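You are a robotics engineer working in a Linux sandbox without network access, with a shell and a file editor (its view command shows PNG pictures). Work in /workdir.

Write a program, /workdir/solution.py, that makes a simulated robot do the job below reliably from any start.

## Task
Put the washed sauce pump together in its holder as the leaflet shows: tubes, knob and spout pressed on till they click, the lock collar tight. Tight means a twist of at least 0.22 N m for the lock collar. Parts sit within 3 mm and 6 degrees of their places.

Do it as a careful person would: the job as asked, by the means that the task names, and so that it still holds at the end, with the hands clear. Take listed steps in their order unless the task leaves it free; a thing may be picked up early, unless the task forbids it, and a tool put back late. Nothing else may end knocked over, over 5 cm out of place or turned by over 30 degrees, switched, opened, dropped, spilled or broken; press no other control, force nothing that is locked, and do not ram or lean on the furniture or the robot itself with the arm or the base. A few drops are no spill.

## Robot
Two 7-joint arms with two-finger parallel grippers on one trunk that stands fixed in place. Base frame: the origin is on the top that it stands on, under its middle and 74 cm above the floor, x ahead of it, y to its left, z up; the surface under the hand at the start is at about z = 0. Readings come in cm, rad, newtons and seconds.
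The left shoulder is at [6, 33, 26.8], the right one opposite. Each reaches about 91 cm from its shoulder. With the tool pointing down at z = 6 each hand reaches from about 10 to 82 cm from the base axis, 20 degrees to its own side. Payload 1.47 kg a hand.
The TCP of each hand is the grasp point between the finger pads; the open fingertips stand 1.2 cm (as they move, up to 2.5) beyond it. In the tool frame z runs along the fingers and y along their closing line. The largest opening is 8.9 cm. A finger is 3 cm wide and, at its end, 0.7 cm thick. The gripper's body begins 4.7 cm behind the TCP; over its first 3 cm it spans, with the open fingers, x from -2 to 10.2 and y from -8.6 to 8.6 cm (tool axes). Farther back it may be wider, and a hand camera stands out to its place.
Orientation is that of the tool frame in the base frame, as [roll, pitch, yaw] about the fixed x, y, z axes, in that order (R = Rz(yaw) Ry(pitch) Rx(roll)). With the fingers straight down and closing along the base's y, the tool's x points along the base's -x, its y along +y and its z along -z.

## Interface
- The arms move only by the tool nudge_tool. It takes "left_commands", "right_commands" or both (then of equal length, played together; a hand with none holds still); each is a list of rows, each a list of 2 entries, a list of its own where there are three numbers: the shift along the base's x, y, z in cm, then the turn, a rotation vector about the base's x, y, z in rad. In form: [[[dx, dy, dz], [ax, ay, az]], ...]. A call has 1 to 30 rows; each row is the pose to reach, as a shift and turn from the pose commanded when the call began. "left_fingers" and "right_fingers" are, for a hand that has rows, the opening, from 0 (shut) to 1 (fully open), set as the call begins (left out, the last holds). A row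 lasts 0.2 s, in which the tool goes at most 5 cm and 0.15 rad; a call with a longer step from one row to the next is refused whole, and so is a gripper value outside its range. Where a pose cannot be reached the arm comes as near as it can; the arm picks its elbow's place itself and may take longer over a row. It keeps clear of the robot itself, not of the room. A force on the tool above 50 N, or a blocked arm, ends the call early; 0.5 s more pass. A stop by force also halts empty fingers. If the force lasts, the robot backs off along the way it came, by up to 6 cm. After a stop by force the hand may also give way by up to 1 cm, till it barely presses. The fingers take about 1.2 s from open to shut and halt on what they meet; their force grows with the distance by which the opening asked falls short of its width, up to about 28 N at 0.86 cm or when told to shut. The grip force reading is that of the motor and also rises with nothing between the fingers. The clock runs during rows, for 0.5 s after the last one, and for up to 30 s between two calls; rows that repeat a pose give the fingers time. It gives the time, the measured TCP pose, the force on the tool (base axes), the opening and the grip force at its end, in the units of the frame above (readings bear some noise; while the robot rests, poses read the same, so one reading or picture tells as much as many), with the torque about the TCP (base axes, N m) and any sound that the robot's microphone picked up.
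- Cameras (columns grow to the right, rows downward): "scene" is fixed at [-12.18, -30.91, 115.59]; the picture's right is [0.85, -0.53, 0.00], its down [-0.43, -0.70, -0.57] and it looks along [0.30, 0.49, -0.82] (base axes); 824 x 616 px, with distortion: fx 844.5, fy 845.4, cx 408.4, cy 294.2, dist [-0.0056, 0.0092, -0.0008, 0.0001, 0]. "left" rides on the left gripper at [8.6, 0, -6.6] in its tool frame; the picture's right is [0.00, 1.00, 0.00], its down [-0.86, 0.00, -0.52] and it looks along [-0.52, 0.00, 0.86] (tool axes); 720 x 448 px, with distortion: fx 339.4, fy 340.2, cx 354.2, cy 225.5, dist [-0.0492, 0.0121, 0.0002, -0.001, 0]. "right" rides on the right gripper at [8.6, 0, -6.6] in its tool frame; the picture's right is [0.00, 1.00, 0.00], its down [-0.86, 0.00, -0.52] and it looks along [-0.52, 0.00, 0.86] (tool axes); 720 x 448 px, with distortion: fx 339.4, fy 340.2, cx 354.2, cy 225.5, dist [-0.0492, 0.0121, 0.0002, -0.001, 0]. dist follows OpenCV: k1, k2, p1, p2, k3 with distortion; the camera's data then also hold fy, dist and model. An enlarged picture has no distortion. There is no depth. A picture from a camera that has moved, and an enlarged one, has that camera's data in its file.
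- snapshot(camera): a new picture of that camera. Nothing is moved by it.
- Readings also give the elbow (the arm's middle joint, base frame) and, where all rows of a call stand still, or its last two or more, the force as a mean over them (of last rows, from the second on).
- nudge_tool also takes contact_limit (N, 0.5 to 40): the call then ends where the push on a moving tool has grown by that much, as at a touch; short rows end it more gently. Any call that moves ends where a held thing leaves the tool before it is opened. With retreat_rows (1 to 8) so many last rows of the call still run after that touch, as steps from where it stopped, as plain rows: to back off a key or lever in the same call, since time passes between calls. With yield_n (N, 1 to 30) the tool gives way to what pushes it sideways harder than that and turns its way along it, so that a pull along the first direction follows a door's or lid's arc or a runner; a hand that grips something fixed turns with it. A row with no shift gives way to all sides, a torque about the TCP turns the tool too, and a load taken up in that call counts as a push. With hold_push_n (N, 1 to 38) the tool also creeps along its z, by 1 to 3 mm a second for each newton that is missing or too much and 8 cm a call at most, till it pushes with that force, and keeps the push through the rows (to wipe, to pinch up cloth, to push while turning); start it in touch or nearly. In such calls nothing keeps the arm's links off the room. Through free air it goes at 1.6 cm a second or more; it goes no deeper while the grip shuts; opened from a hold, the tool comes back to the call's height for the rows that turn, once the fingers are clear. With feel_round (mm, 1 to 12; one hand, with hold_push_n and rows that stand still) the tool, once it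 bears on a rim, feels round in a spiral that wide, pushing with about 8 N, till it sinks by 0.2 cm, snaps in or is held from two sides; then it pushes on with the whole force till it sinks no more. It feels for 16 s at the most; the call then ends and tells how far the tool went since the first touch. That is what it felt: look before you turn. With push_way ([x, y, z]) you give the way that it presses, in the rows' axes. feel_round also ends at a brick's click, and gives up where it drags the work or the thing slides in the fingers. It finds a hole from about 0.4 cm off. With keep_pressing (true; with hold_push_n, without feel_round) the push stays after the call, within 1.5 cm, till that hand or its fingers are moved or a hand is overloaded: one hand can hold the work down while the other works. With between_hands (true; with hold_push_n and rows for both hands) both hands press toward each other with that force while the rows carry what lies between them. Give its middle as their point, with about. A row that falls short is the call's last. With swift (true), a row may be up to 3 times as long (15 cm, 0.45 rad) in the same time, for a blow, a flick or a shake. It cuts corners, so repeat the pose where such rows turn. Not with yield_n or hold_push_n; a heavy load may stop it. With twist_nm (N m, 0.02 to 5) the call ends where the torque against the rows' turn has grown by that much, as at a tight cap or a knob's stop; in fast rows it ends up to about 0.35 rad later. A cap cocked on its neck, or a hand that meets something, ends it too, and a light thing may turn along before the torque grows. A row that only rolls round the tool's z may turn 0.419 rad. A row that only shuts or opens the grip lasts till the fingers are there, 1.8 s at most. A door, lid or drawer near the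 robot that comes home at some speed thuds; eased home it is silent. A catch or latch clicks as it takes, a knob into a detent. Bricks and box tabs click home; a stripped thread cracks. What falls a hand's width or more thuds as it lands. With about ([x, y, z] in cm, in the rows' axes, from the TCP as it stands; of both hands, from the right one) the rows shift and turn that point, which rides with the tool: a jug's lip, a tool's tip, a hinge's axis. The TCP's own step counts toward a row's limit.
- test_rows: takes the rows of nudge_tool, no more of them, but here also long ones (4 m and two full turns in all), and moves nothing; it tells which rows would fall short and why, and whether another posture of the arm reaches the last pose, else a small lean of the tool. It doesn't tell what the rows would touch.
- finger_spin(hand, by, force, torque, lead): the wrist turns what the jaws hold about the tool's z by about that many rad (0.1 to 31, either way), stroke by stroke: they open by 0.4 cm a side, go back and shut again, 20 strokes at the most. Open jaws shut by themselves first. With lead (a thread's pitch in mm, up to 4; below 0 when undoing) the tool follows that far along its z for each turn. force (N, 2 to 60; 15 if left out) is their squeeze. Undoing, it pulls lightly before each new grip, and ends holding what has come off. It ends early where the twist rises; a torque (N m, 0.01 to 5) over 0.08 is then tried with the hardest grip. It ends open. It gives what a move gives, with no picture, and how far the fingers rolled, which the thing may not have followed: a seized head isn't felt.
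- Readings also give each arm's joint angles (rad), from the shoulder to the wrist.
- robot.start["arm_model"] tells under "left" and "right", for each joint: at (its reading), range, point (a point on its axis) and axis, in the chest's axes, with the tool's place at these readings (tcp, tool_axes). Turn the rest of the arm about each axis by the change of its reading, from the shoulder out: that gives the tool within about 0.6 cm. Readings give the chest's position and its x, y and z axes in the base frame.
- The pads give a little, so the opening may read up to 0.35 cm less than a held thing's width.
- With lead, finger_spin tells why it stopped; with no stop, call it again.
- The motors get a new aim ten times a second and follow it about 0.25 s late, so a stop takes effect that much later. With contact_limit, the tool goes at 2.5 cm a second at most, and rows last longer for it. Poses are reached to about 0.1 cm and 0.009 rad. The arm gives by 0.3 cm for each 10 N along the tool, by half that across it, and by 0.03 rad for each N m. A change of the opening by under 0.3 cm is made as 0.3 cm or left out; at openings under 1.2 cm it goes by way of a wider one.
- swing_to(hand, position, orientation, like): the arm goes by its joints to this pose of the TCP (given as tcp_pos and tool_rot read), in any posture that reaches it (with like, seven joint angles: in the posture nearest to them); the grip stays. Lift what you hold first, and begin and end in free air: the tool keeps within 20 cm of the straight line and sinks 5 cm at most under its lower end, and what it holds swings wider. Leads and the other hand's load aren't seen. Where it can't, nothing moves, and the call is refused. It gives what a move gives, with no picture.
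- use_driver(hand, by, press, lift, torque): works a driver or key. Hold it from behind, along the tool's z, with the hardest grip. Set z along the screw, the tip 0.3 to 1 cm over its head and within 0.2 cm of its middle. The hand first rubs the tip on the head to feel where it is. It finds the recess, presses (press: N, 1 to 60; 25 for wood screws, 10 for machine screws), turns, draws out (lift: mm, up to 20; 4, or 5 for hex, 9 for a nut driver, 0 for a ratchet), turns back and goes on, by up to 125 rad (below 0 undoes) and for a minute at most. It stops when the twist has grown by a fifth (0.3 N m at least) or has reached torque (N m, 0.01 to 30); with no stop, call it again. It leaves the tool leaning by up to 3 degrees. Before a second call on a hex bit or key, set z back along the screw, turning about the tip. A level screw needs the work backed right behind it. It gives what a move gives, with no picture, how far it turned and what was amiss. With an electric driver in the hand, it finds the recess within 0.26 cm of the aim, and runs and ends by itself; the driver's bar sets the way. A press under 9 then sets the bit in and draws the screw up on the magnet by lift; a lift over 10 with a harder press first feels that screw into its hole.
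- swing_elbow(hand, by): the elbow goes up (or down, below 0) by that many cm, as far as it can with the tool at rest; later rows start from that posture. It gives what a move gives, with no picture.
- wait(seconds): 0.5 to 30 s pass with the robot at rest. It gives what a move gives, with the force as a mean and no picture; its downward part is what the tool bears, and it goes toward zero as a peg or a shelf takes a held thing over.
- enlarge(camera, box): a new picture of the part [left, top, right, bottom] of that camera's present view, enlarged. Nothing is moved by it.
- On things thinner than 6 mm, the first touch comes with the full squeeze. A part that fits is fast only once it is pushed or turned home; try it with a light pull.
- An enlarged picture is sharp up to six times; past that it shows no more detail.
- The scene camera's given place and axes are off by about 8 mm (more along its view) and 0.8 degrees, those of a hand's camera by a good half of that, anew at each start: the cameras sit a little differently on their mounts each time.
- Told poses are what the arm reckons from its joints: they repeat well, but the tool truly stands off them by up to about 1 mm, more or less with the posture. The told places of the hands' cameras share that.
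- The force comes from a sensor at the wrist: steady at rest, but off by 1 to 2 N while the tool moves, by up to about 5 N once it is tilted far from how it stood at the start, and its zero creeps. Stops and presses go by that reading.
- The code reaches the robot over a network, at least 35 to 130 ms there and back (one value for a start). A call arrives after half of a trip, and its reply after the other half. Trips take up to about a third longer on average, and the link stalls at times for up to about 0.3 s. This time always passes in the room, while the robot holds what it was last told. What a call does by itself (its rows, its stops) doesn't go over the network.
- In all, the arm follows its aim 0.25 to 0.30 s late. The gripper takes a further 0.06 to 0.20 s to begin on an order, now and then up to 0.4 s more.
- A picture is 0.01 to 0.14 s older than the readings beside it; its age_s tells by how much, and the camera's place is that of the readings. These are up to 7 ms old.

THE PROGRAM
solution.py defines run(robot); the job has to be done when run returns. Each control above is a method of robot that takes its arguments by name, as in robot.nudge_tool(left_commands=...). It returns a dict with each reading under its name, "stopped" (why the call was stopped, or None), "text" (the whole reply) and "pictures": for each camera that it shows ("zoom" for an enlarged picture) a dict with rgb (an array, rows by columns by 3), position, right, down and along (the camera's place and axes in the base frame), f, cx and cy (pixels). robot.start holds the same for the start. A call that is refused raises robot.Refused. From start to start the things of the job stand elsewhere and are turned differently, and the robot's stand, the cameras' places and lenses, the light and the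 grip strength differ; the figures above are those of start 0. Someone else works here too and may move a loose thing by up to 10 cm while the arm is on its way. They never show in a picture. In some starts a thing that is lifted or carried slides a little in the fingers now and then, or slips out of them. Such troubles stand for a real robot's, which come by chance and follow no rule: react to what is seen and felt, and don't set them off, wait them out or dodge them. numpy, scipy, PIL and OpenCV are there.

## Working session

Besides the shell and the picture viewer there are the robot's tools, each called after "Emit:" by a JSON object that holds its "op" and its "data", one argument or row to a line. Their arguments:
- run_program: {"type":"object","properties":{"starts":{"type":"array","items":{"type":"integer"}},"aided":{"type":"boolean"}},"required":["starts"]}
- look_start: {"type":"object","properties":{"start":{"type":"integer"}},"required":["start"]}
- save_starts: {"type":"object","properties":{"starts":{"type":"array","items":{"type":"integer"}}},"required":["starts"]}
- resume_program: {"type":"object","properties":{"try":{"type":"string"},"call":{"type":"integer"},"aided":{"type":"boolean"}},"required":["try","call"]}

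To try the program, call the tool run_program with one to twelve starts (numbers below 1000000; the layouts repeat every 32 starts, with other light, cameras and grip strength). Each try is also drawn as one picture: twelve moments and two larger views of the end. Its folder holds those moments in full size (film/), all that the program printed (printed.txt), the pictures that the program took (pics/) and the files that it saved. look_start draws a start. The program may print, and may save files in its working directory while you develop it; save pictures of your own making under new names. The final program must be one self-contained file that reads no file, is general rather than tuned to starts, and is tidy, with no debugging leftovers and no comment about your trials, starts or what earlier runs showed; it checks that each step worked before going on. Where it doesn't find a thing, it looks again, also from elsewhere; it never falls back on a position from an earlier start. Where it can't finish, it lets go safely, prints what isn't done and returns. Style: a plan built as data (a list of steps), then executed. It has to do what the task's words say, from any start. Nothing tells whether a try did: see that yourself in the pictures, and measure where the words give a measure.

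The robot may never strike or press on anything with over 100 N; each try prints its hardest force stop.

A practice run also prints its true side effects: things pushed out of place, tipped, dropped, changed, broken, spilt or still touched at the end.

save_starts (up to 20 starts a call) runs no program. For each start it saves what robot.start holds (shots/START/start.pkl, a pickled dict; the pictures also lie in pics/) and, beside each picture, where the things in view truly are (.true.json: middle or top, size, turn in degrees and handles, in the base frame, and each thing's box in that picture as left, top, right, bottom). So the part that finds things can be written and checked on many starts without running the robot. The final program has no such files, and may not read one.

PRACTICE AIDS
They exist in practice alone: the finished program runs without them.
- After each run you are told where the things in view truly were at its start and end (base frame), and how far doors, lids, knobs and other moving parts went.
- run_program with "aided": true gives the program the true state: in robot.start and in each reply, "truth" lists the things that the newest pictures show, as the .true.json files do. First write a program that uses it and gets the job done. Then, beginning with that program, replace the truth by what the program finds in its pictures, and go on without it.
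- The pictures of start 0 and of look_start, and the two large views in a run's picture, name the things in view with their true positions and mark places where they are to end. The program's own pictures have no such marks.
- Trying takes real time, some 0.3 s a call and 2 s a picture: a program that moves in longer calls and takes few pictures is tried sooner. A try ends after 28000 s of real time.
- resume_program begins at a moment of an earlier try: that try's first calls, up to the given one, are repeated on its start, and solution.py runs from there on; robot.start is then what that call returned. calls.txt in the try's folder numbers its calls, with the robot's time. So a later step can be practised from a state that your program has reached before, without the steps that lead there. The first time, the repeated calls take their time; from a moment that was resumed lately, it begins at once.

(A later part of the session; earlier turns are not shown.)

```bash
cd /workdir && cat src/f_*.py
```

```text
# ---------------------------------------------------------------- taking and setting down

@dataclass
class Grasp:
    """A way to take a part: the tool's pose in the part's frame, the width held and the opening to come with."""
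    T: np.ndarray
    width: float
    opening: float


# How each part is held when it is built in: its width there, and the point (x, z) between the fingertips.
FITTING = {"ball": (1.3, 0, 0.25), "barrel": (3.6, 0, 8.0), "tube": (1.6, 0, 8.0), "spring": (2.5, 0, 3.2),
           "plunger": (1.0, 0, 7.2), "cover": (5.6, 2, 0.2), "collar": (4.7, 0, 0.5), "ring": (2.6, 0, 0.25),
           "knob": (3.8, 0, 1.1), "spout": (2.8, 0, 0.9)}
# Where a part can be held to be moved, the best place first: its width, and a point (x, z) between the pads.
HOLDS = {
    "ball": ((1.3, 0, 0.65),),
    "barrel": tuple((3.6, 0, z) for z in (9.2, 5.0, 4.0, 2.4, 0.9)),
    "tube": (*((1.6, 0, z) for z in (9.8, 5.0, 11.3, 3.5)), (2.8, 0, 1.0)),
    "spring": ((2.5, 0, 3.3), (2.5, 0, 2.25)),
    "plunger": (*((1.0, 0, z) for z in (7.5, 5.5, 4.0, 9.2, 2.5)), (2.9, 0, 0.7)),
    "cover": tuple((5.6, x, 0.6) for x in (0, 2, -2, 4, -4)),
    "collar": ((4.7, 0, 1.1), (4.7, 0, 0.5)),
    "ring": ((2.6, 0, 0.8),),
    "knob": ((3.8, 0, 2.0), (2.2, 0, 0.7)),
    "spout": ((2.8, 0, 2.0), (2.8, 0, 0.9)),
}
KEYED = ("cover", "spout")          # the parts that are not round
TWO_ENDED = ("spring", "ring")      # the parts that have no top and bottom
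SQUAT = ("ring", "collar", "knob", "spout")     # the parts that may be let go a little over the table
# The cover can also be pinched lengthwise, with a finger's corner in its big hole: middle (x) and width.
PINCHES = ((-4.87, 2.26), (2.87, 6.26))
# Where on the pad an anchor may lie (across, back from the tip), and what that costs.
PAD_SPOTS = ((0, 1.2, 0), (0, 0.7, 0.2), (0, 0.4, 0.4), (0.7, 0.7, 0.6), (-0.7, 0.7, 0.6), (0.8, 0.4, 1.0),
             (-0.8, 0.4, 1.0), (1.2, 0.3, 2.0), (-1.2, 0.3, 2.0))
# How far each finger opens, the margin round the gripper, and what that costs.
CLEARANCES = ((1.0, 1.2, 0), (0.9, 0.6, 0.4), (0.6, 0.4, 1.0), (0.35, 0.2, 2.5))
FREE_RANGE = ((-17, -34, 0), (17, 35, 2 * np.pi))       # where parts may be set down: x, y, yaw in the station's frame
CUP_OPENINGS = (2.1, 1.75, 1.4)       # the fingers shut in these stages as their corners sink into the rack's cup
STEEPEST = np.radians(64)
EASY = 2.6          # a grasp that costs less has room to spare
SQUEEZE = 1.0       # so far under a part's width the fingers are told to shut
SHOVE = 6.0         # so far a part is pushed where no grasp fits
EMPTY_FLOOR = 12.0  # the empty hand crosses the table no lower than this


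def end_for_end(kind):
    return turned(pose(), [0, np.pi, 0], SHAPES[kind].middle)


def pinches(middle, width):
    """Tool poses in the cover's frame that put the fingers' corners into its thickness, on its centre line."""
    pitches = np.radians([22, 30, 40, 50, -22, -30, -40, -50])
    axes = downward(np.array([-np.pi / 2, np.pi / 2]))[:, None] @ rotation(np.outer(pitches, [0, 1, 0]))
    corners = np.c_[-1.6 * np.sign(pitches), 0 * pitches, 0 * pitches + tip(width)]
    aside = (0.6 / np.tan(2 * pitches) * [[1], [-1]])[..., None] * [0, 1, 0]
    return pose((middle, 0, 0.17) + aside - (axes @ corners[..., None])[..., 0], axes).reshape(-1, 4, 4)


def cup_pinches(rim):
    """Tool poses that hold the fingers' corners just over a cup's rim, where they can sink deepest into it."""
    pitches = np.array([0.7, 0.55, -0.55])
    corners = np.c_[-1.5 * np.sign(pitches), 0 * pitches, 0 * pitches + tip(CUP_OPENINGS[0])]
    aside = np.c_[-0.8 * np.sign(pitches) * np.cos(2 * pitches), 0 * pitches, 0 * pitches - 0.6]
    tools = pose(aside, rotation(np.outer(pitches, [0, 1, 0]))) @ pose(-corners)
    return (pose(rim, downward(ROUND))[:, None] @ tools).reshape(-1, 4, 4)


def fouls(shape, grasps, width):
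    """For grasps, whether the fingers would shut on or beside an edge that stands out beyond the width."""
    x, y, z = np.abs(apply(inverse(grasps), shape.creases[:, 0]) - (tip(width) - 3) * UP).T
    return ((x < 1.75) & (y > width / 2 + 0.1) & (y < width / 2 + 1.7) & (z < 3.3)).any(0)


@functools.cache
def grasp_tables(kind, fitting):
    """The ways to hold a part: for each, the width held, tool poses in the part's frame and their costs."""
    if fitting and kind != "ball":
        (width, x, z), yaws = FITTING[kind], ROUND[:1] if kind in KEYED else ROUND
        return [(width, pose((x, 0, z + tip(width)), downward(yaws)), 0 * yaws)]
    yaws = ROUND[::12] if kind == "cover" else ROUND
    axes = (downward(yaws)[:, None] @ rotation(np.outer(ROUND, [0, 1, 0]))).reshape(-1, 3, 3)
    tables = {}
    for (rank, (width, x, z)), (across, back, cost) in itertools.product(enumerate(HOLDS[kind]), PAD_SPOTS):
        grasps = pose((x, 0, z) - axes @ (across, 0, tip(width) - back), axes)
        grasps = grasps[~fouls(SHAPES[kind], grasps, width) & (back < 0.5 or kind != "ball")]
        grasps = np.r_[grasps, end_for_end(kind) @ grasps] if kind in TWO_ENDED else grasps
        tables.setdefault(width, []).append((grasps, np.full(len(grasps), 0.1 * rank + cost)))
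    return ([(width, *map(np.concatenate, zip(*found))) for width, found in tables.items()]
            + [(width, pinches(middle, width), 1.0) for middle, width in PINCHES if kind == "cover"])


def levelled(part):
    """The pose of a round part spun about its own axis so that its y axis is level."""
    if part.kind == "ball":
        return pose(part.middle - part.shape.middle)
    if part.kind in KEYED:
        return part.T
    T = part.T @ end_for_end(part.kind) if part.kind in TWO_ENDED and lean(part.T) > 2 else part.T
    axis = T[:3, 2]
    return pose(T[:3, 3], rotation(tipping(UP, axis)) @ spin(azimuth(axis) if 0.4 < lean(T) < 2.7 else 0.0))


def is_upright(part):
    return lean(levelled(part)) < 0.06


def lift_needed(tools, hand):
    """For tool poses, how much higher the gripper has to be to stay over the table; endless if it leans too far."""
    fingers, body = ((tools[..., 2, :3] @ corners_of(points).T).min(-1) + tools[..., 2, 3]
                     for points in (hand.fingers, hand.body))
    steep = (np.pi - lean(tools) < STEEPEST) & (np.abs(tools[..., 2, 1]) < 0.55)
    return np.where(steep, np.maximum(0.14 - fingers, 0.8 - body).clip(0), np.inf)


def landings(kind, grasps, width):
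    """For grasps, the best way to set the part down, upright if that can be: its cost, its pose at
    the origin, and how far over the table it has to be let go."""
    ways = rests(kind)
    costs = np.where(lean(ways) < 0.1, 0, 3 + 4 * lean(ways))
    if kind in TWO_ENDED:
        ways, costs = np.r_[ways, ways @ end_for_end(kind)], np.r_[costs, costs]
    spins = np.pi / 2 - azimuth(grasps[:, :3, 1]) + [[0], [np.pi]]
    ways = (ways[:, None, None] @ pose(axes=spin(spins * (kind not in KEYED)))).reshape(2 * len(ways), -1, 4, 4)
    tools = ways @ grasps
    lifts = lift_needed(tools, Hand(width))
    costs = np.repeat(costs, 2)[:, None] + 1.5 * (np.pi - lean(tools)) + 3 * np.abs(tools[..., 2, 1]) + 1.2 * lifts + (lifts > 0)
    costs[lifts > (1.7 if kind in SQUAT else 0)] = np.inf
    best = costs.argmin(0), np.arange(len(grasps))
    return costs[best], ways[best], lifts[best]


def alike(tools, tool):
    return np.linalg.norm((tools - tool) * [2, 2, 2, 1], axis=(-2, -1)) < 1.5


def clear_grasps(part, fitting, obstacles, failed):
    """The grasps that the gripper has room for, each after its cost; tool poses like the failed ones cost more."""
    own, others, found = Relief([part]), Relief(obstacles), []
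    for width, grasps, costs in grasp_tables(part.kind, fitting):
        tools, shut = part.T @ grasps, Hand(width)
        costs = costs + 1.5 * (np.pi - lean(tools)) + 6 * np.abs(tools[:, 2, 1])
        costs += sum(3 * alike(tools, tool) for tool in failed)
        keep = np.flatnonzero(lift_needed(tools, shut) == 0)
        keep = keep[shut.clears(others, tools[keep], 0.1)]
        keep = keep[part.shape.depth(apply(grasps[keep], shut.fingers)).max(1, initial=0) < 0.07]
        if len(keep) and not fitting:
            costs[keep] += landings(part.kind, grasps[keep], width)[0]
            keep = keep[costs[keep] < np.inf]
        for gap, margin, cost in CLEARANCES:
            hand = Hand(width + 2 * gap)
            fits = hand.clears(others, tools[keep], margin)
            fits[fits] = hand.clears(own, tools[keep[fits]], 0.2)
            found += [(costs[k] + cost, Grasp(grasps[k], width, width + 2 * gap)) for k in keep[fits]]
            keep = keep[~fits]
    return found


def clear_shoves(part, obstacles, count=8000):
    """Ways to push a part toward open ground with the shut fingers: cost, and the first and last tool pose."""
    others, hand, points, ways = Relief(obstacles), Hand(0.0), part.points(0.3), spin(ROUND)[:, :, 0]
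    lanes = points + steps(0, SHOVE, 0.5)[:, None, None] * ways[:, None, None]
    free = np.flatnonzero(others.gap(lanes, 0.1).min(1) > min(0, others.gap(points, 0.1)) - 0.15)
    if not len(free):
        return []
    chosen, aims = RANDOM.choice(free, count), RANDOM.choice(points, count) - 0.5 * UP
    room, rear, ways = others.distance(lanes[:, -1]).min(1)[chosen], (points @ ways.T).min(0)[chosen], ways[chosen]
    tools = pose(axes=rotation(RANDOM.normal(0, 0.45, (count, 3)) * [1, 1, 0]) @ downward(RANDOM.uniform(0, 2 * np.pi, count)))
    corners = apply(tools, corners_of(hand.fingers))
    behind = np.sum(aims * ways, 1) - rear + RANDOM.uniform(0.8, 3, count)
    tools = shifted(tools, aims - behind[:, None] * ways - corners[np.arange(count), corners[..., 2].argmin(1)])
    costs = (0.5 * (5 - room).clip(0) + 1.5 * (np.pi - lean(tools)) + aims[:, 2] - points[:, 2].min()
             + 2 * np.abs(np.cross(aims - part.middle, ways)[:, 2]) / part.shape.reach)
    keep = np.flatnonzero(lift_needed(shifted(tools, -0.1 * UP), hand) == 0)
    for along in steps(0, SHOVE + 1.5, 0.6):
        keep = keep[hand.clears(others, shifted(tools[keep], along * ways[keep]), 0.3)]
    keep = keep[hand.clears(Relief([part]), tools[keep], 0.3)]
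    return [(costs[k], (tools[k], shifted(tools[k], (SHOVE + 1.5) * ways[k]))) for k in keep]


class Handler:
    """Takes parts up and sets them down."""

    def __init__(self, scene):
        self.scene, self.arm = scene, scene.arm
        self.holding = None         # the name of the part in the hand
        self.failed = []            # the tool poses of grasps that have not worked

    # -- planning

    def reachable(self, options, tool_of, relief):
        """Those of the options (cost, choice) whose tool pose the arm reaches, the cheapest first."""
        options = sorted(options, key=lambda option: option[0])
        for first in range(0, len(options), 120):
            costs = self.arm.approaches(np.array([tool_of(choice) for _, choice in options[first:first + 120]]), relief)[0]
            yield from sorted(((cost + 0.5 * effort, choice) for (cost, choice), effort in zip(options[first:], costs)
                               if effort < np.inf), key=lambda option: option[0])

    def remoteness(self, spots):
        """How awkward it is for the hand to work at these spots of the table."""
        own, other = (np.linalg.norm((spots - arm.shoulder)[..., :2], axis=-1) for arm in (self.arm, self.scene.rig.right))
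        return 0.3 * (np.abs(own - 41) - 13).clip(0) + 0.2 * (24 - other).clip(0)

    def grasps(self, part, fitting, obstacles):
        part.T = levelled(part)
        return self.reachable(clear_grasps(part, fitting, obstacles, self.failed), lambda grasp: part.T @ grasp.T,
                              Relief(obstacles + [part]))

    def cheapest(self, part, fitting, obstacles):
        return next(self.grasps(part, fitting, obstacles), (np.inf,))[0]

    def shoves(self, part):
        others = self.scene.things(without=part)
        shoves = [(cost + self.remoteness(ends[1][:3, 3]), ends) for cost, ends in clear_shoves(part, others)]
        return self.reachable(shoves, lambda ends: ends[0], Relief(others))

    def free_places(self, part, grasp):
        """Poses for a part at free spots of the table where the arm can set it down with this grasp."""
        scene = self.scene
        things = scene.things(without=part) + scene.pump() + scene.bases()
        relief, (_, (resting,), (lift,)) = Relief(things), landings(part.kind, grasp.T[None], grasp.width)
        resting = shifted(resting, -Thing(part.kind, resting).middle * [1, 1, 0])
        marks = RANDOM.uniform(*FREE_RANGE, (4000, 3))
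        places = scene.station.T @ pose(marks * [1, 1, 0], spin(marks[:, 2])) @ resting
        outlines, spots = apply(places, scatter(part.shape.skin(0.3), 24)), places[:, :3, 3]
        room = relief.distance(outlines).min(1)
        costs = (0.5 * (6 - room).clip(0) + self.remoteness(spots) + RANDOM.uniform(0, 0.7, len(room))
                 + 0.15 * (17 - np.linalg.norm(marks[:, :2], axis=1)).clip(0)
                 + 0.12 * (np.abs(marks[:, 1]) - 24).clip(0) + 0.015 * np.linalg.norm(spots - part.middle, axis=1))
        fits = (room > 1.8) & (largest(np.abs(local(scene.station.T, outlines)) - (*WORK_ROOM, 99)).min(1) > 0.5)
        fits[fits] = Hand(grasp.width + 1.6).clears(relief, shifted(places[fits] @ grasp.T, (lift + 0.3) * UP), 0.8)
        return (place for _, place in self.reachable(zip(costs[fits], places[fits]),
                                                     lambda place: shifted(place @ grasp.T, lift * UP), relief))

    def good_places(self, part, grasp):
        """The free places, first those from which the part is easy to take for building in or for standing up."""
        obstacles, poor = self.scene.things(without=part) + self.scene.pump(), []
        for place in itertools.islice(self.free_places(part, grasp), 30):
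            moved = Thing(part.kind, place)
            cost = self.cheapest(moved, is_upright(moved), obstacles) - EASY * (not is_upright(moved))
            if cost < EASY:
                yield place
            else:
                poor.append((cost, place))
        yield from (place for _, place in sorted(poor, key=lambda option: option[0]))

    def lookout(self, tool, opening, relief):
        """A pose drawn back from a grasp, from which the hand's camera sees the part."""
        hand, above = Hand(opening), shifted(tool, 2.5 * UP)
        for rise in (0, 2, 4, 6):
            lookout = shifted(above, rise * UP - 4 * tool[:3, 2])
            way = pose(np.linspace(above[:3, 3], lookout[:3, 3], 8)[1:], tool[:3, :3])
            if hand.clears(relief, way, 0.2).all():
                return lookout
        return shifted(tool, 6.5 * UP)

    def is_handy(self, name):
        """Whether a part stands upright and can be taken as it is built in, beside the pump as it will then be."""
        scene, part = self.scene, self.scene.parts[name]
        if not is_upright(part) or scene.lying_on(part) or scene.crowds_the_foot(part):
            return False
        others = scene.things(without=part)
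        cost = self.cheapest(part, True, others + scene.pump(before=name))
        return cost < EASY or cost < self.cheapest(part, False, others) + 0.5

    def neighbours(self, part, waiting):
        """The names of the loose parts near this one, the nearest first."""
        apart = {name: np.linalg.norm(self.scene.parts[name].middle - part.middle) - self.scene.parts[name].shape.reach
                 for name in self.scene.loose() if name not in waiting}
        return sorted((name for name in apart if apart[name] < part.shape.reach + 8), key=apart.get)

    def in_the_way(self, part, waiting):
        """The names of the loose parts that keep the gripper from this one."""
        near = {name: self.scene.parts[name] for name in self.neighbours(part, waiting)}
        fixed = [thing for thing in self.scene.things(without=part) if thing not in near.values()]
        for _, grasp in self.grasps(part, False, fixed):
            hand, tools = Hand(grasp.opening), (part.T @ grasp.T)[None]
            return [name for name in near if not hand.clears(Relief([near[name]]), tools, 0.6)[0]]
        return []

    # -- moves

    def approach(self, part, fitting):
        """Goes to the lookout of the best grasp that works, and gives that grasp or None."""
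        relief, tried = Relief(self.scene.things()), []
        for _, grasp in itertools.islice(self.grasps(part, fitting, self.scene.things(without=part)), 400):
            tool = part.T @ grasp.T
            if len(tried) < 15 and not any(alike(tool, other) for other in tried):
                tried.append(tool)
                if ((fitting or next(self.free_places(part, grasp), None) is not None)
                        and self.arm.go(self.lookout(tool, grasp.opening, relief), relief,
                                        [shifted(tool, 2.5 * UP), tool], EMPTY_FLOOR, grasp.opening)):
                    return grasp
        return None

    def take(self, name, fitting):
        """Takes a part up, as it is built in or to move it; False if there is no grasp for it."""
        arm, scene, part = self.arm, self.scene, self.scene.parts[name]
        grasp = self.approach(part, fitting)
        if not grasp:
            return False
        self.failed.append(part.T @ grasp.T)
        scene.look_closely(name)
        tool = part.T @ grasp.T
        if not arm.move(shifted(tool, 2.5 * UP), contact_limit=4):
            arm.settle(shifted(tool, 2.5 * UP))
            arm.sink(tool, 0.4, 4)
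        reached = np.linalg.norm(arm.tool[:3, 3] - tool[:3, 3]) < 0.3
        if reached:
            arm.fingers(grasp.width - SQUEEZE)
        if not reached or abs(arm.width - grasp.width) > 0.3:
            arm.fingers(grasp.opening)
            arm.rise(3)
            scene.lose(name)
            raise Trouble(f"the fingers did not {'shut on' if reached else 'reach'} the {part.kind}")
        self.failed.pop()
        self.note_held(name, grasp.T)
        if fitting:
            scene.measure_load(scene.picture(arm.held.points(1.0)), [0.3, 0.12, 0.02, 0.005, 0.01, 0.05])
        arm.rise(2.5)
        return True

    def note_held(self, name, grasp):
        """Notes a part as being in the hand, squared up between the fingers as in the grasp (a pose in its frame)."""
        arm, part = self.arm, self.scene.parts.pop(name)
        held = inverse(arm.tool) @ part.T
        held[:3, :3] = rotation([1, 0, 1] * turn_between(held, inverse(grasp))) @ held[:3, :3]
        held[1, 3] = inverse(grasp)[1, 3]
        if part.kind == "ball":
            held = pose(Thing("ball", held).middle * [1, 0, 1], downward(0.0)) @ pose(-part.shape.middle)
        arm.load, arm.load_width, self.holding = Thing(part.kind, held), arm.width, name
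        del self.scene.unfound[name]

    def go_over_cup(self, ball):
        """Takes the fingers' corners over the cup, with the ball between them; False if that cannot be done."""
        arm, scene, relief = self.arm, self.scene, Relief(self.scene.things())
        rim = apply(scene.station.T, CUP)[0]
        tools = cup_pinches(rim)
        tools = tools[Hand(CUP_OPENINGS[0]).clears(relief, tools, 0.4)]
        costs = 10 * np.abs(np.cross(tools[:, :3, 1], ball.middle - rim)[:, 2]).clip(0.15) - 5 * tools[:, 2, 0]
        for _, tool in itertools.islice(self.reachable(zip(costs, tools), lambda tool: shifted(tool, -1.5 * UP), relief), 10):
            if arm.go(shifted(tool, 4 * UP), relief, [shifted(tool, -1.5 * UP)], 0.0, 4.0):
                view, station = scene.picture(rim + 2 * circle(2, 1)), Thing("station", scene.station.T)
                fit(station, [view], [0.2, 0.2, 0, 0, 0, 0], 0.3, scene.parts.values(), pivot=rim)
                fit(ball, [view], [0.5, 0.5, 0, 0, 0, 0], 0.5, [station])
                over = shifted(tool, (station.T - scene.station.T)[:3, 3])
                arm.fingers(CUP_OPENINGS[0])
                arm.move(over)
                arm.settle(over)
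                return True
        return False

    def fish_out(self, name):
        """Takes a ball up from the rack's cup, which is too narrow for more than the fingers' corners.

        Each time that the fingers shut over the ball they roll it toward the cup's middle, where they can take it."""
        arm, ball = self.arm, self.scene.parts[name]
        ball.T = pose((*ball.middle[:2], RACK))
        arm.rise(EMPTY_FLOOR - arm.aim[2, 3])
        for _ in range(8):
            if not self.go_over_cup(ball):
                return False
            arm.tare()
            arm.sink(shifted(arm.aim, -1.6 * UP), 0.15, 2)
            for opening in (*CUP_OPENINGS[1:], 0.2):
                arm.push(3.5, 0.8, 0.1)
                arm.fingers(opening)
            arm.sink(shifted(arm.aim, 2.5 * UP), 0.25, 20)
            if arm.width > 0.9:
                ball.T = pose((*apply(self.scene.station.T, CUP)[0, :2], RACK + 2.5))
                self.note_held(name, inverse(ball.T) @ arm.tool)
                return True
        self.scene.lose(name)
        raise Trouble("the fingers did not get the ball out of the cup")

    def let_go(self, gap):
        """Opens the fingers by so much a side."""
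        arm = self.arm
        self.scene.parts[self.holding] = arm.held
        arm.load = self.holding = None
        arm.fingers(arm.load_width + 2 * gap)

    def set_down(self):
        """Sets the part in the hand down on a free spot."""
        arm, scene, name = self.arm, self.scene, self.holding
        grasp, relief = Grasp(inverse(arm.load.T), arm.width, arm.width), Relief(scene.things())
        lift = landings(arm.load.kind, grasp.T[None], grasp.width)[2][0]
        for place in itertools.islice(self.good_places(arm.held, grasp), 8):
            tool = shifted(place @ grasp.T, lift * UP)
            if arm.go(shifted(tool, 1.5 * UP), relief, [tool]):
                break
        else:
            raise Trouble(f"no free place was found for the {arm.load.kind}")
        scene.measure_load(scene.picture(arm.held.points(1.0)), [0.15, 0.05, 0.3, 0.01, 0.08, 0.02])
        tool = shifted(place @ inverse(arm.load.T), lift * UP)
        arm.move(shifted(tool, 1.2 * UP))
        arm.sink(shifted(tool, -0.8 * UP), 0.2, 2.5)
        self.let_go(0.8)
        scene.parts[name].T = place
        arm.travel(arm.line(arm.aim, shifted(arm.aim, 2.5 * UP), self.lookout(arm.aim, arm.width, Relief(scene.things()))))
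        scene.look_closely(name)

    def shove(self, name):
        """Pushes a part along the table with the shut fingers; False if there is no room for that."""
        arm, scene = self.arm, self.scene
        for _, (start, end) in itertools.islice(self.shoves(scene.parts[name]), 12):
            if arm.go(shifted(start, 4 * UP), Relief(scene.things()), [start, end], EMPTY_FLOOR, 0.0):
                if not arm.sink(start, 0.4, 4):
                    arm.sink(end, 0.3, 7)
                    arm.move(shifted(arm.aim, 0.5 * unit((start - end)[:3, 3])))
                arm.rise(4)
                scene.lose(name)
                return True
        return False

    def move_aside(self, name, waiting=()):
        """Moves a part to a free spot and stands it up there; where no grasp fits, it makes room or pushes the part."""
        scene, part = self.scene, self.scene.parts[name]
        blockers = [other for other in scene.lying_on(part) if other not in waiting]
        if not blockers and (self.fish_out(name) if scene.lies_in_cup(part) else self.take(name, False)):
            return self.set_down()
        blockers = blockers or self.in_the_way(part, (name, *waiting))
        if not blockers and not self.shove(name):
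            blockers = self.neighbours(part, (name, *waiting))
            if not blockers:
                raise Trouble(f"no grasp was found for the {part.kind}")
        return self.move_aside(blockers[0], (*waiting, name)) if blockers else None

    def locate(self, name):
        """Makes sure that the table is known and this part is found on it."""
        scene = self.scene
        if scene.stale:
            scene.take_stock(scene.tour(SURVEY))
        if name not in scene.parts and "cover" in scene.loose() and scene.parts["cover"].middle[2] > 0.6:
            self.move_aside("cover")
            scene.take_stock(scene.tour(SURVEY))
        if name not in scene.parts:
            scene.take_stock(scene.tour(SECOND_SURVEY))
        if name not in scene.parts:
            scene.stale = True
            raise Trouble(f"the {kind_of(name)} was not found")

    def make_handy(self, name):
        for _ in range(6):
            self.locate(name)
            if self.is_handy(name):
                return
            self.move_aside(name)
        raise Trouble(f"the {kind_of(name)} could not be laid ready")

    def empty_hand(self):
        """After a trouble: notes a part that has left the fingers, or sets down one that is still in them."""
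        arm = self.arm
        if arm.load_gone:
            self.scene.lose(self.holding)
            arm.load = self.holding = None
            arm.rise(3)
        elif arm.load:
            self.set_down()
```

```bash
cd /workdir && cat src/g_*.py src/h_*.py
```

```text
# ---------------------------------------------------------------- building

PARKING = pose((12, -66, 38), downward(0.0))        # where the right hand goes to be out of the way
PARKED = np.array([-2.6, 0, 1.1, 1.7, 0, 1.44, -1.4])       # its posture from there on, with the shoulder turned away
WORK_YAW = -np.pi / 2       # parts are built in with the hand's camera on this side of the station
TRIES = 8
# What is added to the aim (x, y in the station's frame) at each try to set a part on.
NUDGES = ((0, 0), (0, 0), (0, 0.15), (0, 0), (0, -0.15), (0.15, 0), (0, 0), (-0.15, 0))
# How far each guide may stand aside at its lower end, and how far it may lean.
PLAY = {"foot": (0.2, 0.004), "barrel": (0.15, 0.02), "tube": (0.15, 0.02), "plunger": (0.15, 0.04)}
HARDEST = 47.0              # N: the hardest press
FLANGED = ("barrel", "tube")        # the parts that the fingertips press by a flange
INNER = ("ball", "spring", "plunger")       # the parts that go into their guide, not over it
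ASKEW = (0.055, 0.085)      # so far the spout may point aside: as it is put on, and after it has been turned
STROKE = 0.9                # the hand turns the collar from so far on one side of WORK_YAW to the other
LAST_STROKE = 0.3           # the same for the strokes that tighten it
# N m: the twist at which the collar begins to seat, the least that is accepted, and the one aimed at.
SNUG, ENOUGH, TIGHT = 0.11, 0.27, 0.33


@dataclass(frozen=True)
class Step:
    """A step of the job.  Heights are those of the part over its seat."""
    part: str
    action: str             # the method of Builder that does it
    onto: tuple = ()        # what guides the part on its way down, each with the height at which they meet
    home: float = 0.0       # below this height it is on, and may be let go or pressed or screwed home
    peek: tuple = (0, 0, 0)     # how far aside (in tool axes) it is held while its place is looked at
    firm: float = 9.0       # N: so hard it may be pushed on a rim to slide in
    rests_on: str = ""      # a hidden part that it must be felt to come down on

    def __str__(self):
        return f"{self.action.replace('_', ' ')} ({self.part})"

    @property
    def clear(self):
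        """The height from which the part is lowered."""
        return self.onto[0][1] + 3


class Builder:
    """Carries out the steps of the plan."""

    def __init__(self, robot):
        self.rig = Rig(robot)
        self.arm, self.scene = self.rig.left, Scene(self.rig)
        self.handler = Handler(self.scene)
        self.done, self.misses = set(), Counter()
        self.trim = np.zeros(3)     # what is added to the aim while a part is lowered

    def has_done(self, step):
        return step in self.done and (step.part in self.scene.built or not step.onto)

    def carry_out(self, step):
        """Tries a step; False if it has not worked."""
        self.done.discard(step)
        try:
            self.handler.empty_hand()
            getattr(self, step.action)(step)
            self.done.add(step)
        except Trouble as trouble:
            print(f"{step}: {trouble}")
        return step in self.done

    def withdraw(self):
        """Lets go of anything that is still held, and lifts the hand clear."""
        arm = self.arm
        for action in (self.handler.empty_hand, self.put_down_here, lambda: arm.fingers(arm.width + 0.8),
                       lambda: arm.rise(GATE - arm.tool[2, 3])):
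            try:
                action()
            except Trouble as trouble:
                print(f"withdraw: {trouble}")

    def put_down_here(self):
        if self.arm.load and not self.arm.load_gone:
            self.arm.sink(shifted(self.arm.aim, -(self.arm.held.points(0.5)[:, 2].min() + 0.5) * UP), 0.3, 3)
            self.handler.let_go(0.8)
        self.arm.load = None

    # -- getting ready

    def survey(self, _):
        """Parks the right hand, and finds the holder, the rack, the leaflet and the parts."""
        scene, right = self.scene, self.rig.right
        found = scene.find_station()
        if right.tool[1, 3] > PARKING[1, 3] + 2:
            if right.go(PARKING, Relief([Thing("leaflet", pose((50, y, 0))) for y in (-50, -10, 30, 70)]), floor=28):
                right.swing_to(PARKED)
        if not found:
            self.arm.go(turned(shifted(self.arm.aim, 2 * UP), 0.5 * UP, self.arm.aim[:3, 3]), Relief([]), floor=GATE)
            raise Trouble("the holder was not seen")
        views = scene.tour(SURVEY)
        if len(views) < 4 or not scene.calibrate(views):
            raise Trouble("the holder does not fit the pictures")
        scene.take_stock(views)

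    def clear_foot(self, _):
        """Moves away what lies on the foot or stands too near it."""
        scene = self.scene
        for name in WANTED:
            for _ in range(TRIES):
                self.handler.locate(name)
                if not scene.crowds_the_foot(scene.parts[name]):
                    break
                self.handler.move_aside(name)
            else:
                raise Trouble(f"the {kind_of(name)} could not be moved away")

    def lay_ready(self, step):
        self.handler.make_handy(step.part)

    # -- bringing a part to its place

    def height(self, step):
        return self.arm.held.T[2, 3] - self.scene.seat(step.part)[2, 3]

    def tool_for(self, step, height):
        """The tool pose at which the part in the hand stands upright so far over its seat."""
        seat, load = shifted(self.scene.seat(step.part), height * UP), self.arm.load
        if load.kind not in KEYED:
            seat[:3, :3] = self.scene.foot.T[:3, :3] @ spin(azimuth(downward(WORK_YAW) @ load.T[:3, 0]))
        return seat @ inverse(load.T)

    def aside(self, name, z):
        """How far from its place a guide stands at a height over the table."""
        if name == "foot":
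            return np.zeros(3)
        part = self.scene.parts[name]
        along = min(z - part.T[2, 3], part.shape.solids[-1].high[2])
        return (part.T[:3, 3] + along * part.T[:3, 2] - self.scene.seat(name)[:3, 3]) * [1, 1, 0]

    def way(self, step, height):
        """The tool pose at which the part in the hand is in line with its guides, so far over its seat."""
        scene, tool = self.scene, self.tool_for(step, height)
        (first, _), (last, mouth) = step.onto[0], step.onto[-1]
        a, b = (self.aside(name, scene.seat(step.part)[2, 3] + height) for name in (first, last))
        share = ramp(height - mouth, 0.3, 1.5)
        if first != last:
            p, q = (scene.seat(name)[:3, 3] * [1, 1, 0] for name in (first, last))
            tool = turned(tool, np.cross(q - p, b - a) / ((q - p) @ (q - p) + 0.01), share * p + (1 - share) * q)
        return shifted(tool, share * a + (1 - share) * b + self.trim)

    def measure_guide(self, name, view):
        """Fits the foot or a part that is built in to a picture."""
        scene, (shift, tilt) = self.scene, PLAY[name]
        thing = scene.foot if name == "foot" else scene.parts[name]
        seen, others = Thing(thing.kind, thing.T), [*scene.things(without=thing), self.arm.held]
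        if fit(seen, [view], [shift, shift, 0.01, tilt, tilt, 0.01], shift + 8 * tilt, others, pivot=thing.T[:3, 3]) > 0.3:
            thing.T = pose(seen.T[:3, 3] * [1, 1, 0], spin(azimuth(seen.T[:3, 0]))) if name == "foot" else seen.T

    def line_up(self, step):
        """Brings the part over its place by a picture of both."""
        arm, scene = self.arm, self.scene
        over = self.tool_for(step, step.clear)
        peek = over @ pose(step.peek)
        if np.linalg.norm((arm.aim - over)[:2, 3]) < 1 and np.linalg.norm(turn_between(arm.aim, over)) < 0.2:
            arm.travel(arm.line(arm.aim, shifted(arm.aim, (peek - arm.aim)[2, 3] * UP), peek))
        elif not arm.go(peek, Relief(scene.things()), [over, self.tool_for(step, 0)]):
            raise Trouble("the arm found no way to the pump")
        rims = [scene.seat(step.part if name == "foot" else name)[:3, 3] * [1, 1, 0] + 2 * circle(2, 1)
                + (scene.seat(step.part)[2, 3] + mouth - 1.5) * UP for name, mouth in step.onto]
        view = scene.picture(arm.held.points(1.0), *rims)
        if not (scene.measure_load(view, [0.05, 0.03, 0.4, 0.005, 0.02, 0.02])
                or scene.measure_load(view, [0.5, 0.05, 0.8, 0.01, 0.15, 0.1])):
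            raise Trouble(f"the {arm.load.kind} does not sit in the fingers as it should")
        for name, _ in step.onto:
            self.measure_guide(name, view)
        start = self.way(step, step.clear - 0.2)
        arm.travel(arm.line(arm.aim, shifted(start, (arm.aim - start)[2, 3] * UP), start))
        arm.tare()

    def clicked(self):
        """Whether a snap was heard since the part was taken."""
        return any("snap" in sound for sound in self.rig.heard)

    def off_the_rim(self, step):
        """The way that leads a part off the rim on which it stands, as the torque tells where the two touch."""
        arm, scene = self.arm, self.scene
        guide, _ = min(step.onto, key=lambda met: abs(met[1] - self.height(step)))
        axis, z = scene.seat(step.part if guide == "foot" else guide)[:3, 3], arm.held.T[2, 3]
        lever = ((z - arm.tool[2, 3]) * arm.force + 100 * np.cross(UP, arm.torque)) / max(arm.force[2], 1)
        way = unit((arm.tool[:3, 3] + lever - axis - self.aside(guide, z)) * [1, 1, 0])
        return -way if arm.load.kind in INNER else way

    def lower(self, step, end):
        """Lowers the part along its way to the height end or to where it rests; False if it stays on a rim."""
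        arm, rims = self.arm, 0
        nudge, stops = self.trim.copy(), [mouth + over for _, mouth in step.onto for over in (1.9, 1.1, 0.45)] + [end]
        for _ in range(len(stops) + 14):
            stop = next((stop for stop in stops if stop < self.height(step) - 0.25), end)
            if not arm.run([self.way(step, height) for height in steps(self.height(step), stop, 0.25)[1:]], contact_limit=3):
                if stop == end:
                    return True
                self.trim += ((arm.aim @ arm.load.T - arm.held.T)[:3, 3] + nudge - self.trim) * [0.6, 0.6, 0]
                continue
            touch = arm.tool[:3, 3]
            if self.height(step) > step.home:
                arm.push(step.firm, 0.25, 0.12)
            if self.height(step) <= step.home:
                return True
            stuck = arm.tool[2, 3] > touch[2] - 0.15
            given = 0.12 * self.off_the_rim(step) if stuck else (arm.tool[:3, 3] - touch) * [1, 1, 0]
            nudge, self.trim, rims = nudge + given, self.trim + given, rims + stuck
            if rims > 3 or np.linalg.norm(nudge) > 0.45:
                break
            if stuck:
                arm.move(self.way(step, self.height(step) + 0.9))
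        return False

    def set_on(self, step, end=-0.8):
        """Takes the part and brings it down onto its place, unless it is there already."""
        arm, scene = self.arm, self.scene
        if step.part in scene.built:
            return None
        self.handler.make_handy(step.part)
        if not self.handler.take(step.part, True):
            self.handler.move_aside(step.part)
            raise Trouble("the arm found no way to the part")
        self.rig.heard.clear()
        try:
            for _ in range(3):
                self.trim = scene.foot.T[:3, :2] @ NUDGES[self.misses[step] % len(NUDGES)]
                self.line_up(step)
                if self.lower(step, end):
                    return None
                self.misses[step] += 1
            raise Trouble("it would not go on")
        except Trouble:
            if np.linalg.norm((arm.held.T - scene.seat(step.part))[:2, 3]) > 1:
                raise
            if not arm.load_gone:
                self.lift_off(step)
                raise
        self.leave(step)
        return self.check(step, step.home)

    def lift_off(self, step):
        self.arm.rise(step.clear - step.peek[2] - self.height(step))

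    def let_go(self, step, gap):
        """Opens the fingers, and notes the part as standing on its place."""
        if self.arm.load:
            place, seat = self.arm.held.T[:2, 3], self.scene.seat(step.part)
            if step.action != "drop_in":
                seat[:2, 3] = place
            self.handler.let_go(gap)
            self.scene.parts[step.part].T = seat
            self.scene.built.add(step.part)

    def leave(self, step):
        """Lets go of the part on its place, and lifts the hand over the pump."""
        self.let_go(step, 0.6)
        top = max(self.scene.parts[name].points(0.5)[:, 2].max() for name in self.scene.built)
        self.arm.rise(max(top, 6) + 4 - self.arm.aim[2, 3])

    def seen(self, step, high=0.0):
        """Whether pictures show a part on its place, or no more than `high` over it; notes how it sits."""
        arm, scene, part = self.arm, self.scene, self.scene.parts[step.part]
        place = part.T
        for turn, slack in ((STROKE, 0.15), (-2 * STROKE, 0.3), (0, 0.5)):
            view = scene.picture(part.points(1.0))
            for height in np.arange(0, high + 0.1, 0.4):
                part.T = shifted(place, height * UP)
                fit_swivelled(part, [view], slack * np.array([1, 1, 0.13, 0.07, 0.07, 0.2]), slack + 0.05,
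                              scene.things(without=part))
                score, sight = scene.shown(part, [view])
                part.T = shifted(part.T, -height * UP) if score > 0.4 else place
                if score > 0.4 or sight < 0.18:
                    return True
            arm.travel(arm.line(arm.aim, turned(shifted(arm.aim, 1.5 * UP), turn * UP, arm.aim[:3, 3])))
        return False

    def check(self, step, high=0.0):
        if not self.seen(step, high):
            self.scene.lose(step.part)
            raise Trouble("it is not seen on its place")

    # -- the ways to build a part in

    def drop_in(self, step):
        """Holds the part into its place as far as the fingers allow, and lets it go."""
        self.set_on(step, end=step.home - 0.1)
        self.leave(step)
        self.check(step)

    def slide_on(self, step):
        """Slides the part down its guides till it rests."""
        self.set_on(step)
        if self.arm.load and self.height(step) < -0.55 and step.rests_on:
            self.lift_off(step)
            self.scene.lose(step.rests_on)
            raise Trouble(f"the {step.rests_on} was not felt under it")
        if self.arm.load and self.height(step) > 0.15:
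            self.arm.push(8, self.height(step), 0.15)
            self.arm.relax()
        self.leave(step)
        self.check(step)

    def press_on(self, step):
        """Presses a part home till it clicks: in the grip as hard as that holds, and else from on top."""
        self.set_on(step)
        if self.arm.load and not self.clicked():
            self.arm.push(HARDEST if step.part in FLANGED else 12, 2.0, 0.2)
            self.arm.relax()
        self.leave(step)
        if not self.clicked():
            self.press_from_above(step)
        if not self.clicked():
            self.check(step, step.home)
            raise Trouble("it did not click")
        self.seen(step)

    def press_from_above(self, step):
        """Presses on a part's top with the fingertips."""
        arm, part, opening = self.arm, self.scene.parts[step.part], 2.6 * (step.part == "barrel")
        top = pose(apply(part.T, part.shape.solids[0].high[2] * UP[None])[0] + tip(opening) * UP,
                   self.scene.foot.T[:3, :3] @ downward(WORK_YAW))
        over = shifted(top, (step.home + 0.6) * UP)
        arm.fingers(opening)
        arm.travel(arm.line(arm.aim, shifted(top, (arm.aim - top)[2, 3] * UP), over))
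        arm.settle(over)
        arm.tare()
        arm.sink(shifted(arm.aim, -(step.home + 1.1) * UP), 0.2, 3)
        arm.push(HARDEST, 2.0, 0.2)
        arm.relax()
        self.leave(step)
        arm.fingers(5)

    def askew(self, step):
        """By how much a part that is built in is seen to be turned from how the leaflet shows it."""
        if not self.seen(step):
            raise Trouble("it is not seen on its place")
        return wrap(azimuth(self.scene.parts[step.part].T[:3, 0]) - azimuth(self.scene.seat(step.part)[:3, 0]))

    def swivel(self, step):
        """Turns a part that is built in about its own axis, until it points the right way."""
        arm, seat = self.arm, self.scene.seat(step.part)
        (width, (grasp,), _), = grasp_tables(step.part, True)
        for allowed in np.linspace(*ASKEW, 6):
            askew = self.askew(step)
            if abs(askew) < allowed:
                return
            grip = turned(seat @ grasp, askew * UP, seat[:3, 3])
            arm.fingers(width + 1.2)
            arm.travel(arm.line(arm.aim, shifted(grip, (arm.aim - grip)[2, 3] * UP)))
            if not arm.sink(grip, 0.4, 4):
                arm.fingers(width - SQUEEZE)
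                arm.run([turned(grip, turn * UP, seat[:3, 3]) for turn in steps(0, -askew, 0.015)[1:]], twist_nm=0.2)
                arm.fingers(width + 1.2)
            self.leave(step)
        raise Trouble("it does not point the right way")

    def screw_on(self, step):
        """Sets the collar on the thread and turns it, stroke by stroke, until it is tight."""
        arm = self.arm
        self.set_on(step)
        if arm.load:
            arm.push(2.0, 0.3, 0.1)
            self.turn(apply(arm.tool, arm.load.T[None, :3, 3] * [1, 0, 1])[0], STROKE, 0.05)
            self.let_go(step, 0.4)
        else:
            arm.fingers(FITTING["collar"][0] + 1.6)
        tight = self.wind(step)
        self.leave(step)
        if not tight:
            self.check(step, step.home)
            raise Trouble("it did not get tight")

    def wind(self, step):
        """Turns the collar in long strokes while it runs freely, then in short ones; whether it has got tight."""
        arm, width, seat = self.arm, FITTING["collar"][0], self.scene.seat(step.part)[:3, 3]
        snug, twists = False, []
        for _ in range(28):
            grip = pose(seat + 2.9 * UP, self.scene.foot.T[:3, :3] @ downward(WORK_YAW + (LAST_STROKE if snug else STROKE)))
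            arm.travel(arm.line(arm.aim, shifted(grip, (arm.aim - grip)[2, 3] * UP), grip))
            arm.tare()
            arm.fingers(width - SQUEEZE)
            if abs(arm.width - width) > 0.4:
                arm.fingers(width + 0.8)
                return False
            if snug:
                twists.append(self.tighten(seat))
                snug = twists[-1] > SNUG + 0.03
            else:
                snug = self.turn(seat, 2 * STROKE, 0.12) or arm.torque[2] > SNUG
            arm.fingers(width + 0.8)
            if max(twists, default=0) > TIGHT or sum(twist > ENOUGH for twist in twists) > 1:
                return True
        return False

    def turn(self, axis, angle, drop):
        """Turns the hand clockwise about the upright through a point; gives the reason if it was stopped."""
        arm = self.arm
        return arm.run([shifted(turned(arm.aim, -part * angle * UP, axis), -part * drop * UP)
                        for part in steps(0, 1, 0.061 / angle)[1:]], twist_nm=SNUG + 0.02)

    def tighten(self, axis):
        """Turns the hand on in small steps until the collar is tight; gives the greatest twist."""
        arm, greatest = self.arm, 0.0
        for _ in range(round(2 * LAST_STROKE / 0.025)):
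            stopped = arm.run([turned(arm.aim, -part * 0.025 * UP, axis) for part in (0.5, 1)])
            greatest = max(greatest, arm.torque[2])
            if stopped or greatest > TIGHT:
                break
        return greatest


# ---------------------------------------------------------------- the job

PLAN = [
    Step("the table", "survey"),
    Step("the foot", "clear_foot"),
    Step("ball 1", "drop_in", onto=(("foot", 1.45),), home=1.5),
    Step("ball 2", "drop_in", onto=(("foot", 1.45),), home=1.5),
    *(Step(name, "lay_ready") for name in ("cover", "barrel", "plunger", "spring", "tube", "collar", "ring 1", "ring 2",
                                           "knob", "spout")),
    Step("barrel", "press_on", onto=(("foot", 1.5),), home=1.2, peek=(-1.5, 0, 0)),
    Step("tube", "press_on", onto=(("foot", 1.5),), home=1.2, peek=(0, 3, 0)),
    Step("spring", "drop_in", onto=(("barrel", 8.4),), home=5.5, firm=2.0),
    Step("plunger", "slide_on", onto=(("barrel", 3.9),), home=2.0, firm=5.0, rests_on="spring"),
    Step("cover", "slide_on", onto=(("tube", 4.1), ("barrel", 2.0)), home=1.0, peek=(-5, 0, -3)),
    Step("collar", "screw_on", onto=(("plunger", 5.9), ("barrel", 1.1)), home=0.8, peek=(-1, 0, -1)),
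    Step("ring 1", "slide_on", onto=(("plunger", 5.6),), home=2.0),
    Step("ring 2", "slide_on", onto=(("plunger", 4.4),), home=2.0),
    Step("knob", "press_on", onto=(("plunger", 1.15),), home=0.7),
    Step("spout", "press_on", onto=(("tube", 1.35),), home=0.8, peek=(0, 3.5, 0)),
    Step("spout", "swivel"),
]


def run(robot):
    builder, troubles = Builder(robot), Counter()
    while (left := [step for step in PLAN if not builder.has_done(step)]) and troubles[left[0]] < TRIES:
        troubles[left[0]] += not builder.carry_out(left[0])
    builder.withdraw()
    print("not done: " + ", ".join(map(str, left)) if left else "the pump is put together")
```

```bash
cd /workdir && sed -n 196,206p src/b_shapes.py; ls runs | tail -15; cat dev/harness.py | head -150; cat dev/build.sh; cat dev/sum.py; cat dev/fin.py
```

```text
                     post(14.5, 16, [(0.8, 1.1, 0), (2.3, 1.1, 0)]), post(14.5, 24, [(0.8, 1.1, 0), (2.3, 1.1, 0)]),
                     Block((9.6, 4, 0), (16.4, 5, 1.3)), Block((9.6, -5, 0), (16.4, -4, 1.3)),
                     Block((12.1, -4, 0), (13.9, 4, 0.25))),
    "plates": Shape(Block((-4.04, -7.05, 0), (4.04, 7.05, 0.2), "blue"), Block((-7.5, 12.5, 0), (17.5, 27.5, 0.66), "blue")),
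    "neighbour": Shape(Block((-9, -52, 0), (19, -40, 3.2))),
    "base": Shape(Lathe([(0, 6.3, 0), (1.2, 6.3, 0), (1.2, 4.7, 0), (14, 4.7, 0)])),
    "leaflet": Shape(Block((0, -21, 0), (0.1, 21, 28.2), frame=LEAFLET_FACE),
                     Block((0, -21, 0), (0.1, 21, 28.2), frame=pose((19.3, 0, 0), LEAFLET_FACE[:3, :3].T))),
    "mast": Shape(Lathe([(0, 5, 0), (9, 5, 0)]), Block((-10, -2.7, 9), (8.2, 2.7, 11.5))),
}

024_start182
024_start183
025_start188
026_start188
027_start188
028_start188
029_start188
030_start184
030_start185
030_start186
030_start187
030_start189
030_start190
030_start191
030_start220


# ======== dev harness
import pickle,time,traceback
np.set_printoptions(precision=2,suppress=True,linewidth=200)
NAMES={'valve ball':'ball','return spring':'spring','plunger':'plunger','pump cover':'cover','portion ring':'ring','outlet tube':'tube','lock collar':'collar','red knob':'knob','swivel spout':'spout','pump barrel':'barrel','valve foot':'foot'}
DEV=dict(log='log.txt',truth=[],spy=None)
def log(*a):
    with open(DEV['log'],'a') as f: print(*a,file=f)
def _pack(r):
    r=dict(r)
    if r.get('pictures'): r['pictures']={n:{**p,'rgb':cv2.imencode('.png',p['rgb'])[1]} for n,p in r['pictures'].items()}
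    return r
class Spy:
    def __init__(s,robot,record=True):
        s.r=robot; s.start=robot.start; s.Refused=robot.Refused; s.n=0; DEV['spy']=s
        s.out=open('replies.pkl','wb') if record else None
        if s.out: pickle.dump(_pack(robot.start),s.out)
    def __getattr__(s,name):
        def f(**k):
            s.n+=1
            try: r=getattr(s.r,name)(**k)
            except s.r.Refused as e:
                if s.out: pickle.dump((name,str(e)),s.out); s.out.flush()
                log(s.n,name,'REFUSED',str(e)[:200]); raise
            if s.out: pickle.dump((name,_pack(r)),s.out); s.out.flush()
            if r.get('truth'): DEV['truth']=r['truth']
            h='right' if 'right_commands' in k or k.get('hand')=='right' else 'left'
            opt=' '.join(f"{a.split('_')[-1]}={round(b,2) if isinstance(b,float) else b}" for a,b in k.items() if 'commands' not in a and a not in('position','orientation','like','hand'))
            if name=='wait': pass
            elif h+'_tcp_pos' in r:
                extra={a:str(b)[:80] for a,b in r.items() if a not in('stopped','text','t','truth','pictures','chest position','chest axes') and not a.startswith(('left_','right_')) and 'joints allow' not in a and 'so far' not in a and 'stopped in' not in a}
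                st=(r['stopped'] or '').replace('the force on the tool changed by as much as was asked','touch').replace('stopped in ','').replace(' (left hand)','').split(';')[0][:70]
                log(s.n,f"t{r['t']:.0f}",name[:2]+h[0],len(k.get(h+'_commands',())),opt,'p',*r[h+'_tcp_pos'],'r',*r[h+'_tool_rot'],'F',*r[h+'_force'],'M',*r[h+'_wrist_torque'],'w',r[h+'_grip_width'],st,extra or '')
            elif name=='test_rows':
                if 'every row' not in r['text']: log(s.n,'test',h,r['text'][:200].replace('\n',' '))
            else: log(s.n,name,opt)
            return r
        return f
def _vs(thing):
    c=[t for t in DEV['truth'] if NAMES.get(t['name'])==thing.kind]
    s=f"{thing.middle} lean {np.degrees(lean(thing.T)):.1f}"
    if not c: return s
    t=min(c,key=lambda t:np.linalg.norm(t['centre']-thing.middle))
    return s+f" err {thing.middle-t['centre']} tilt {t['tilt']}"
def _wrap(owner,name,after):
    old=getattr(owner,name)
    def new(*a,**k):
        r=old(*a,**k); after(r,*a,**k); return r
    setattr(owner,name,new)
_search,_fit=search,fit
def search(kind,*a):
    DEV['quiet']=True; th,sc=_search(kind,*a); DEV['quiet']=False
    log('  SEARCH',kind,f'{sc:.2f}',th and _vs(th)); return th,sc
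def fit(thing,views,slack,*a,**k):
    T0=thing.T; m0=thing.middle; q=_fit(thing,views,slack,*a,**k)
    if len(views)==1 and np.any(slack): log('  fit',thing.kind,f'q {q:.2f} moved',thing.middle-m0,np.degrees(turn_between(T0,thing.T)).round(1),'at',_vs(thing))
    return q
_wrap(Scene,'shown',lambda r,s,p,v:log('  shown',p.kind,f'{r[0]:.2f} sight {r[1]:.2f} views {len(v)}'))
_wrap(Scene,'calibrate',lambda r,s,v:log('  CALIB',r,len(v),s.station.T[:3,3],s.mount_error[:3,3],len(s.leaflets)))
_wrap(Handler,'approach',lambda r,s,p,fit_:log('  APPROACH',p.kind,fit_,r and f'w {r.width:.1f} open {r.opening:.1f} tilt {np.degrees(np.pi-lean(p.T@r.T)):.0f}'))
_wrap(Builder,'lower',lambda r,s,st,*a:log('  LOWER',st.part,r,f'height {s.height(st):.2f}','held',s.arm.held.T[:2,3],'trim',s.trim))
_wrap(Builder,'line_up',lambda r,s,st:log('  LINEUP',st.part,s.trim,'held',s.arm.held.T[:3,3],'targets',*[(s.way(st,m+.3)@s.arm.load.T)[:2,3] for _,m in st.onto],'load y',round(s.arm.load.T[1,3],2)))
_carry=Builder.carry_out
def _carry_out(s,step):
    DEV['step']=step.action+' '+step.part; log(f'== {step.action} {step.part} call {DEV["spy"].n} cpu {time.process_time():.0f}'); return _carry(s,step)
Builder.carry_out=_carry_out
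_print=print
def print(*a,**k):
    if 'file' in k: return _print(*a,**k)
    log('!!',*a); _print(*a)
_run=run
def run(robot):
    try: _run(Spy(robot))
    except Exception: log('CRASH',traceback.format_exc()); raise
    log(f'END cpu {time.process_time():.0f}')
def _dump(view,s,*a,**k):
    with open(DEV.get('states','states.pkl'),'ab') as f:
        pickle.dump(dict(n=DEV['spy'].n,parts={n:(p.kind,p.T) for n,p in s.parts.items()},built=set(s.built),station=s.station.T,foot=s.foot.T,leaflets=[l.T for l in s.leaflets],
                         load=s.arm.load and (s.arm.load.kind,s.arm.load.T),mount_error=s.mount_error.copy(),step=DEV.get('step'),aim=s.arm.aim),f)
_wrap(Scene,'picture',_dump)
_tool_for=Builder.tool_for
def _skew(s,step,height):   # TEST: put the spout on askew
    T=_tool_for(s,step,height)
    return turned(T,0.15*UP,s.scene.seat(step.part)[:3,3]) if step.part=='spout' and SKEW else T
Builder.tool_for=_skew
SKEW=False
_wrap(Builder,'off_the_rim',lambda r,s,st:log('  RIM',st.part,r[:2],f'height {s.height(st):.2f}','held',s.arm.held.T[:2,3]))
cd /workdir; cat src/[a-z]_*.py dev/harness.py > solution.py; python -m py_compile solution.py && python -m pyflakes solution.py 2>/dev/null | grep -v redefinition | head
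"""summary of runs: python dev/sum.py START..."""
import sys,re,glob
for s in sys.argv[1:]:
    d=sorted(glob.glob(f'/workdir/runs/*_start{s}'))[-1]; L=open(d+'/log.txt').read().splitlines()
    print('#####',s,d.split('/')[-1]); step=''; out=[]
    for l in L:
        if l.startswith('=='): step=l.split(' call')[0][3:]; n=l.split('call ')[1].split()[0]
        m=re.match(r'(\d+) ',l)
        if m: n=m.group(1)
        if l.startswith(('!!','CRASH','END')) or 'REFUSED' in l: out.append(f'[{n}] {l[:150]}')
        elif l.startswith('  LOWER') and 'False' in l: out.append(f'[{n}] {l.strip()}')
        elif 'passed its limit' in l or 'blocked' in l: out.append(f'[{n}] {step}: '+re.sub(r'.* w [\d.]+ ','',l)[:90])
        elif "'heard'" in l and 'snap' not in l: out.append(f'[{n}] {step}: '+l[l.index('{'):][:90])
        elif "'heard'" in l: out.append(f"[{n}] {step} snap F "+' '.join(l.split(' F ')[1].split()[:3]))
    print('\n'.join(out)); print('moves:',sum('APPROACH' in l and 'False' in l for l in L),'searches:',sum('SEARCH' in l for l in L),'last',L[-2][:20])
"""last true poses of the parts at the pump, relative to their places: python dev/fin.py START..."""
import sys; sys.path.insert(0,'/workdir/dev')
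from rec import *
for s in sys.argv[1:]:
    last={}; foot=None
    for n,r in enumerate(stream(rdir(s)+'/replies.pkl')):
        T=(r if n==0 else r[1]); T=T.get('truth') if isinstance(T,dict) else None
        for t in T or []:
            if t['name']=='valve foot' and foot is None: foot=np.array([round(t['centre'][0]),round(t['centre'][1]*2)/2,0])
        for t in T or []:
            if foot is not None and np.linalg.norm((t['centre']-foot)[:2])<8 and t['centre'][2]>2:
                k=t['name'].split()[-1]; k+=str(int(t['centre'][2]>14.3)) if k=='ring' else str(int(t['centre'][1]<foot[1])) if k=='ball' else ''
                last[k]=(n,np.array(t['centre'])-foot,t['yaw'],t['tilt'])
    print('#',s,' | '.join(f"{k}@{n} {c[0]:.1f},{c[1]:.1f},{c[2]:.1f} t{t}"+(f' y{y:.0f}' if k in('cover','spout','foot') else '') for k,(n,c,y,t) in last.items() if 'ball' not in k))
```

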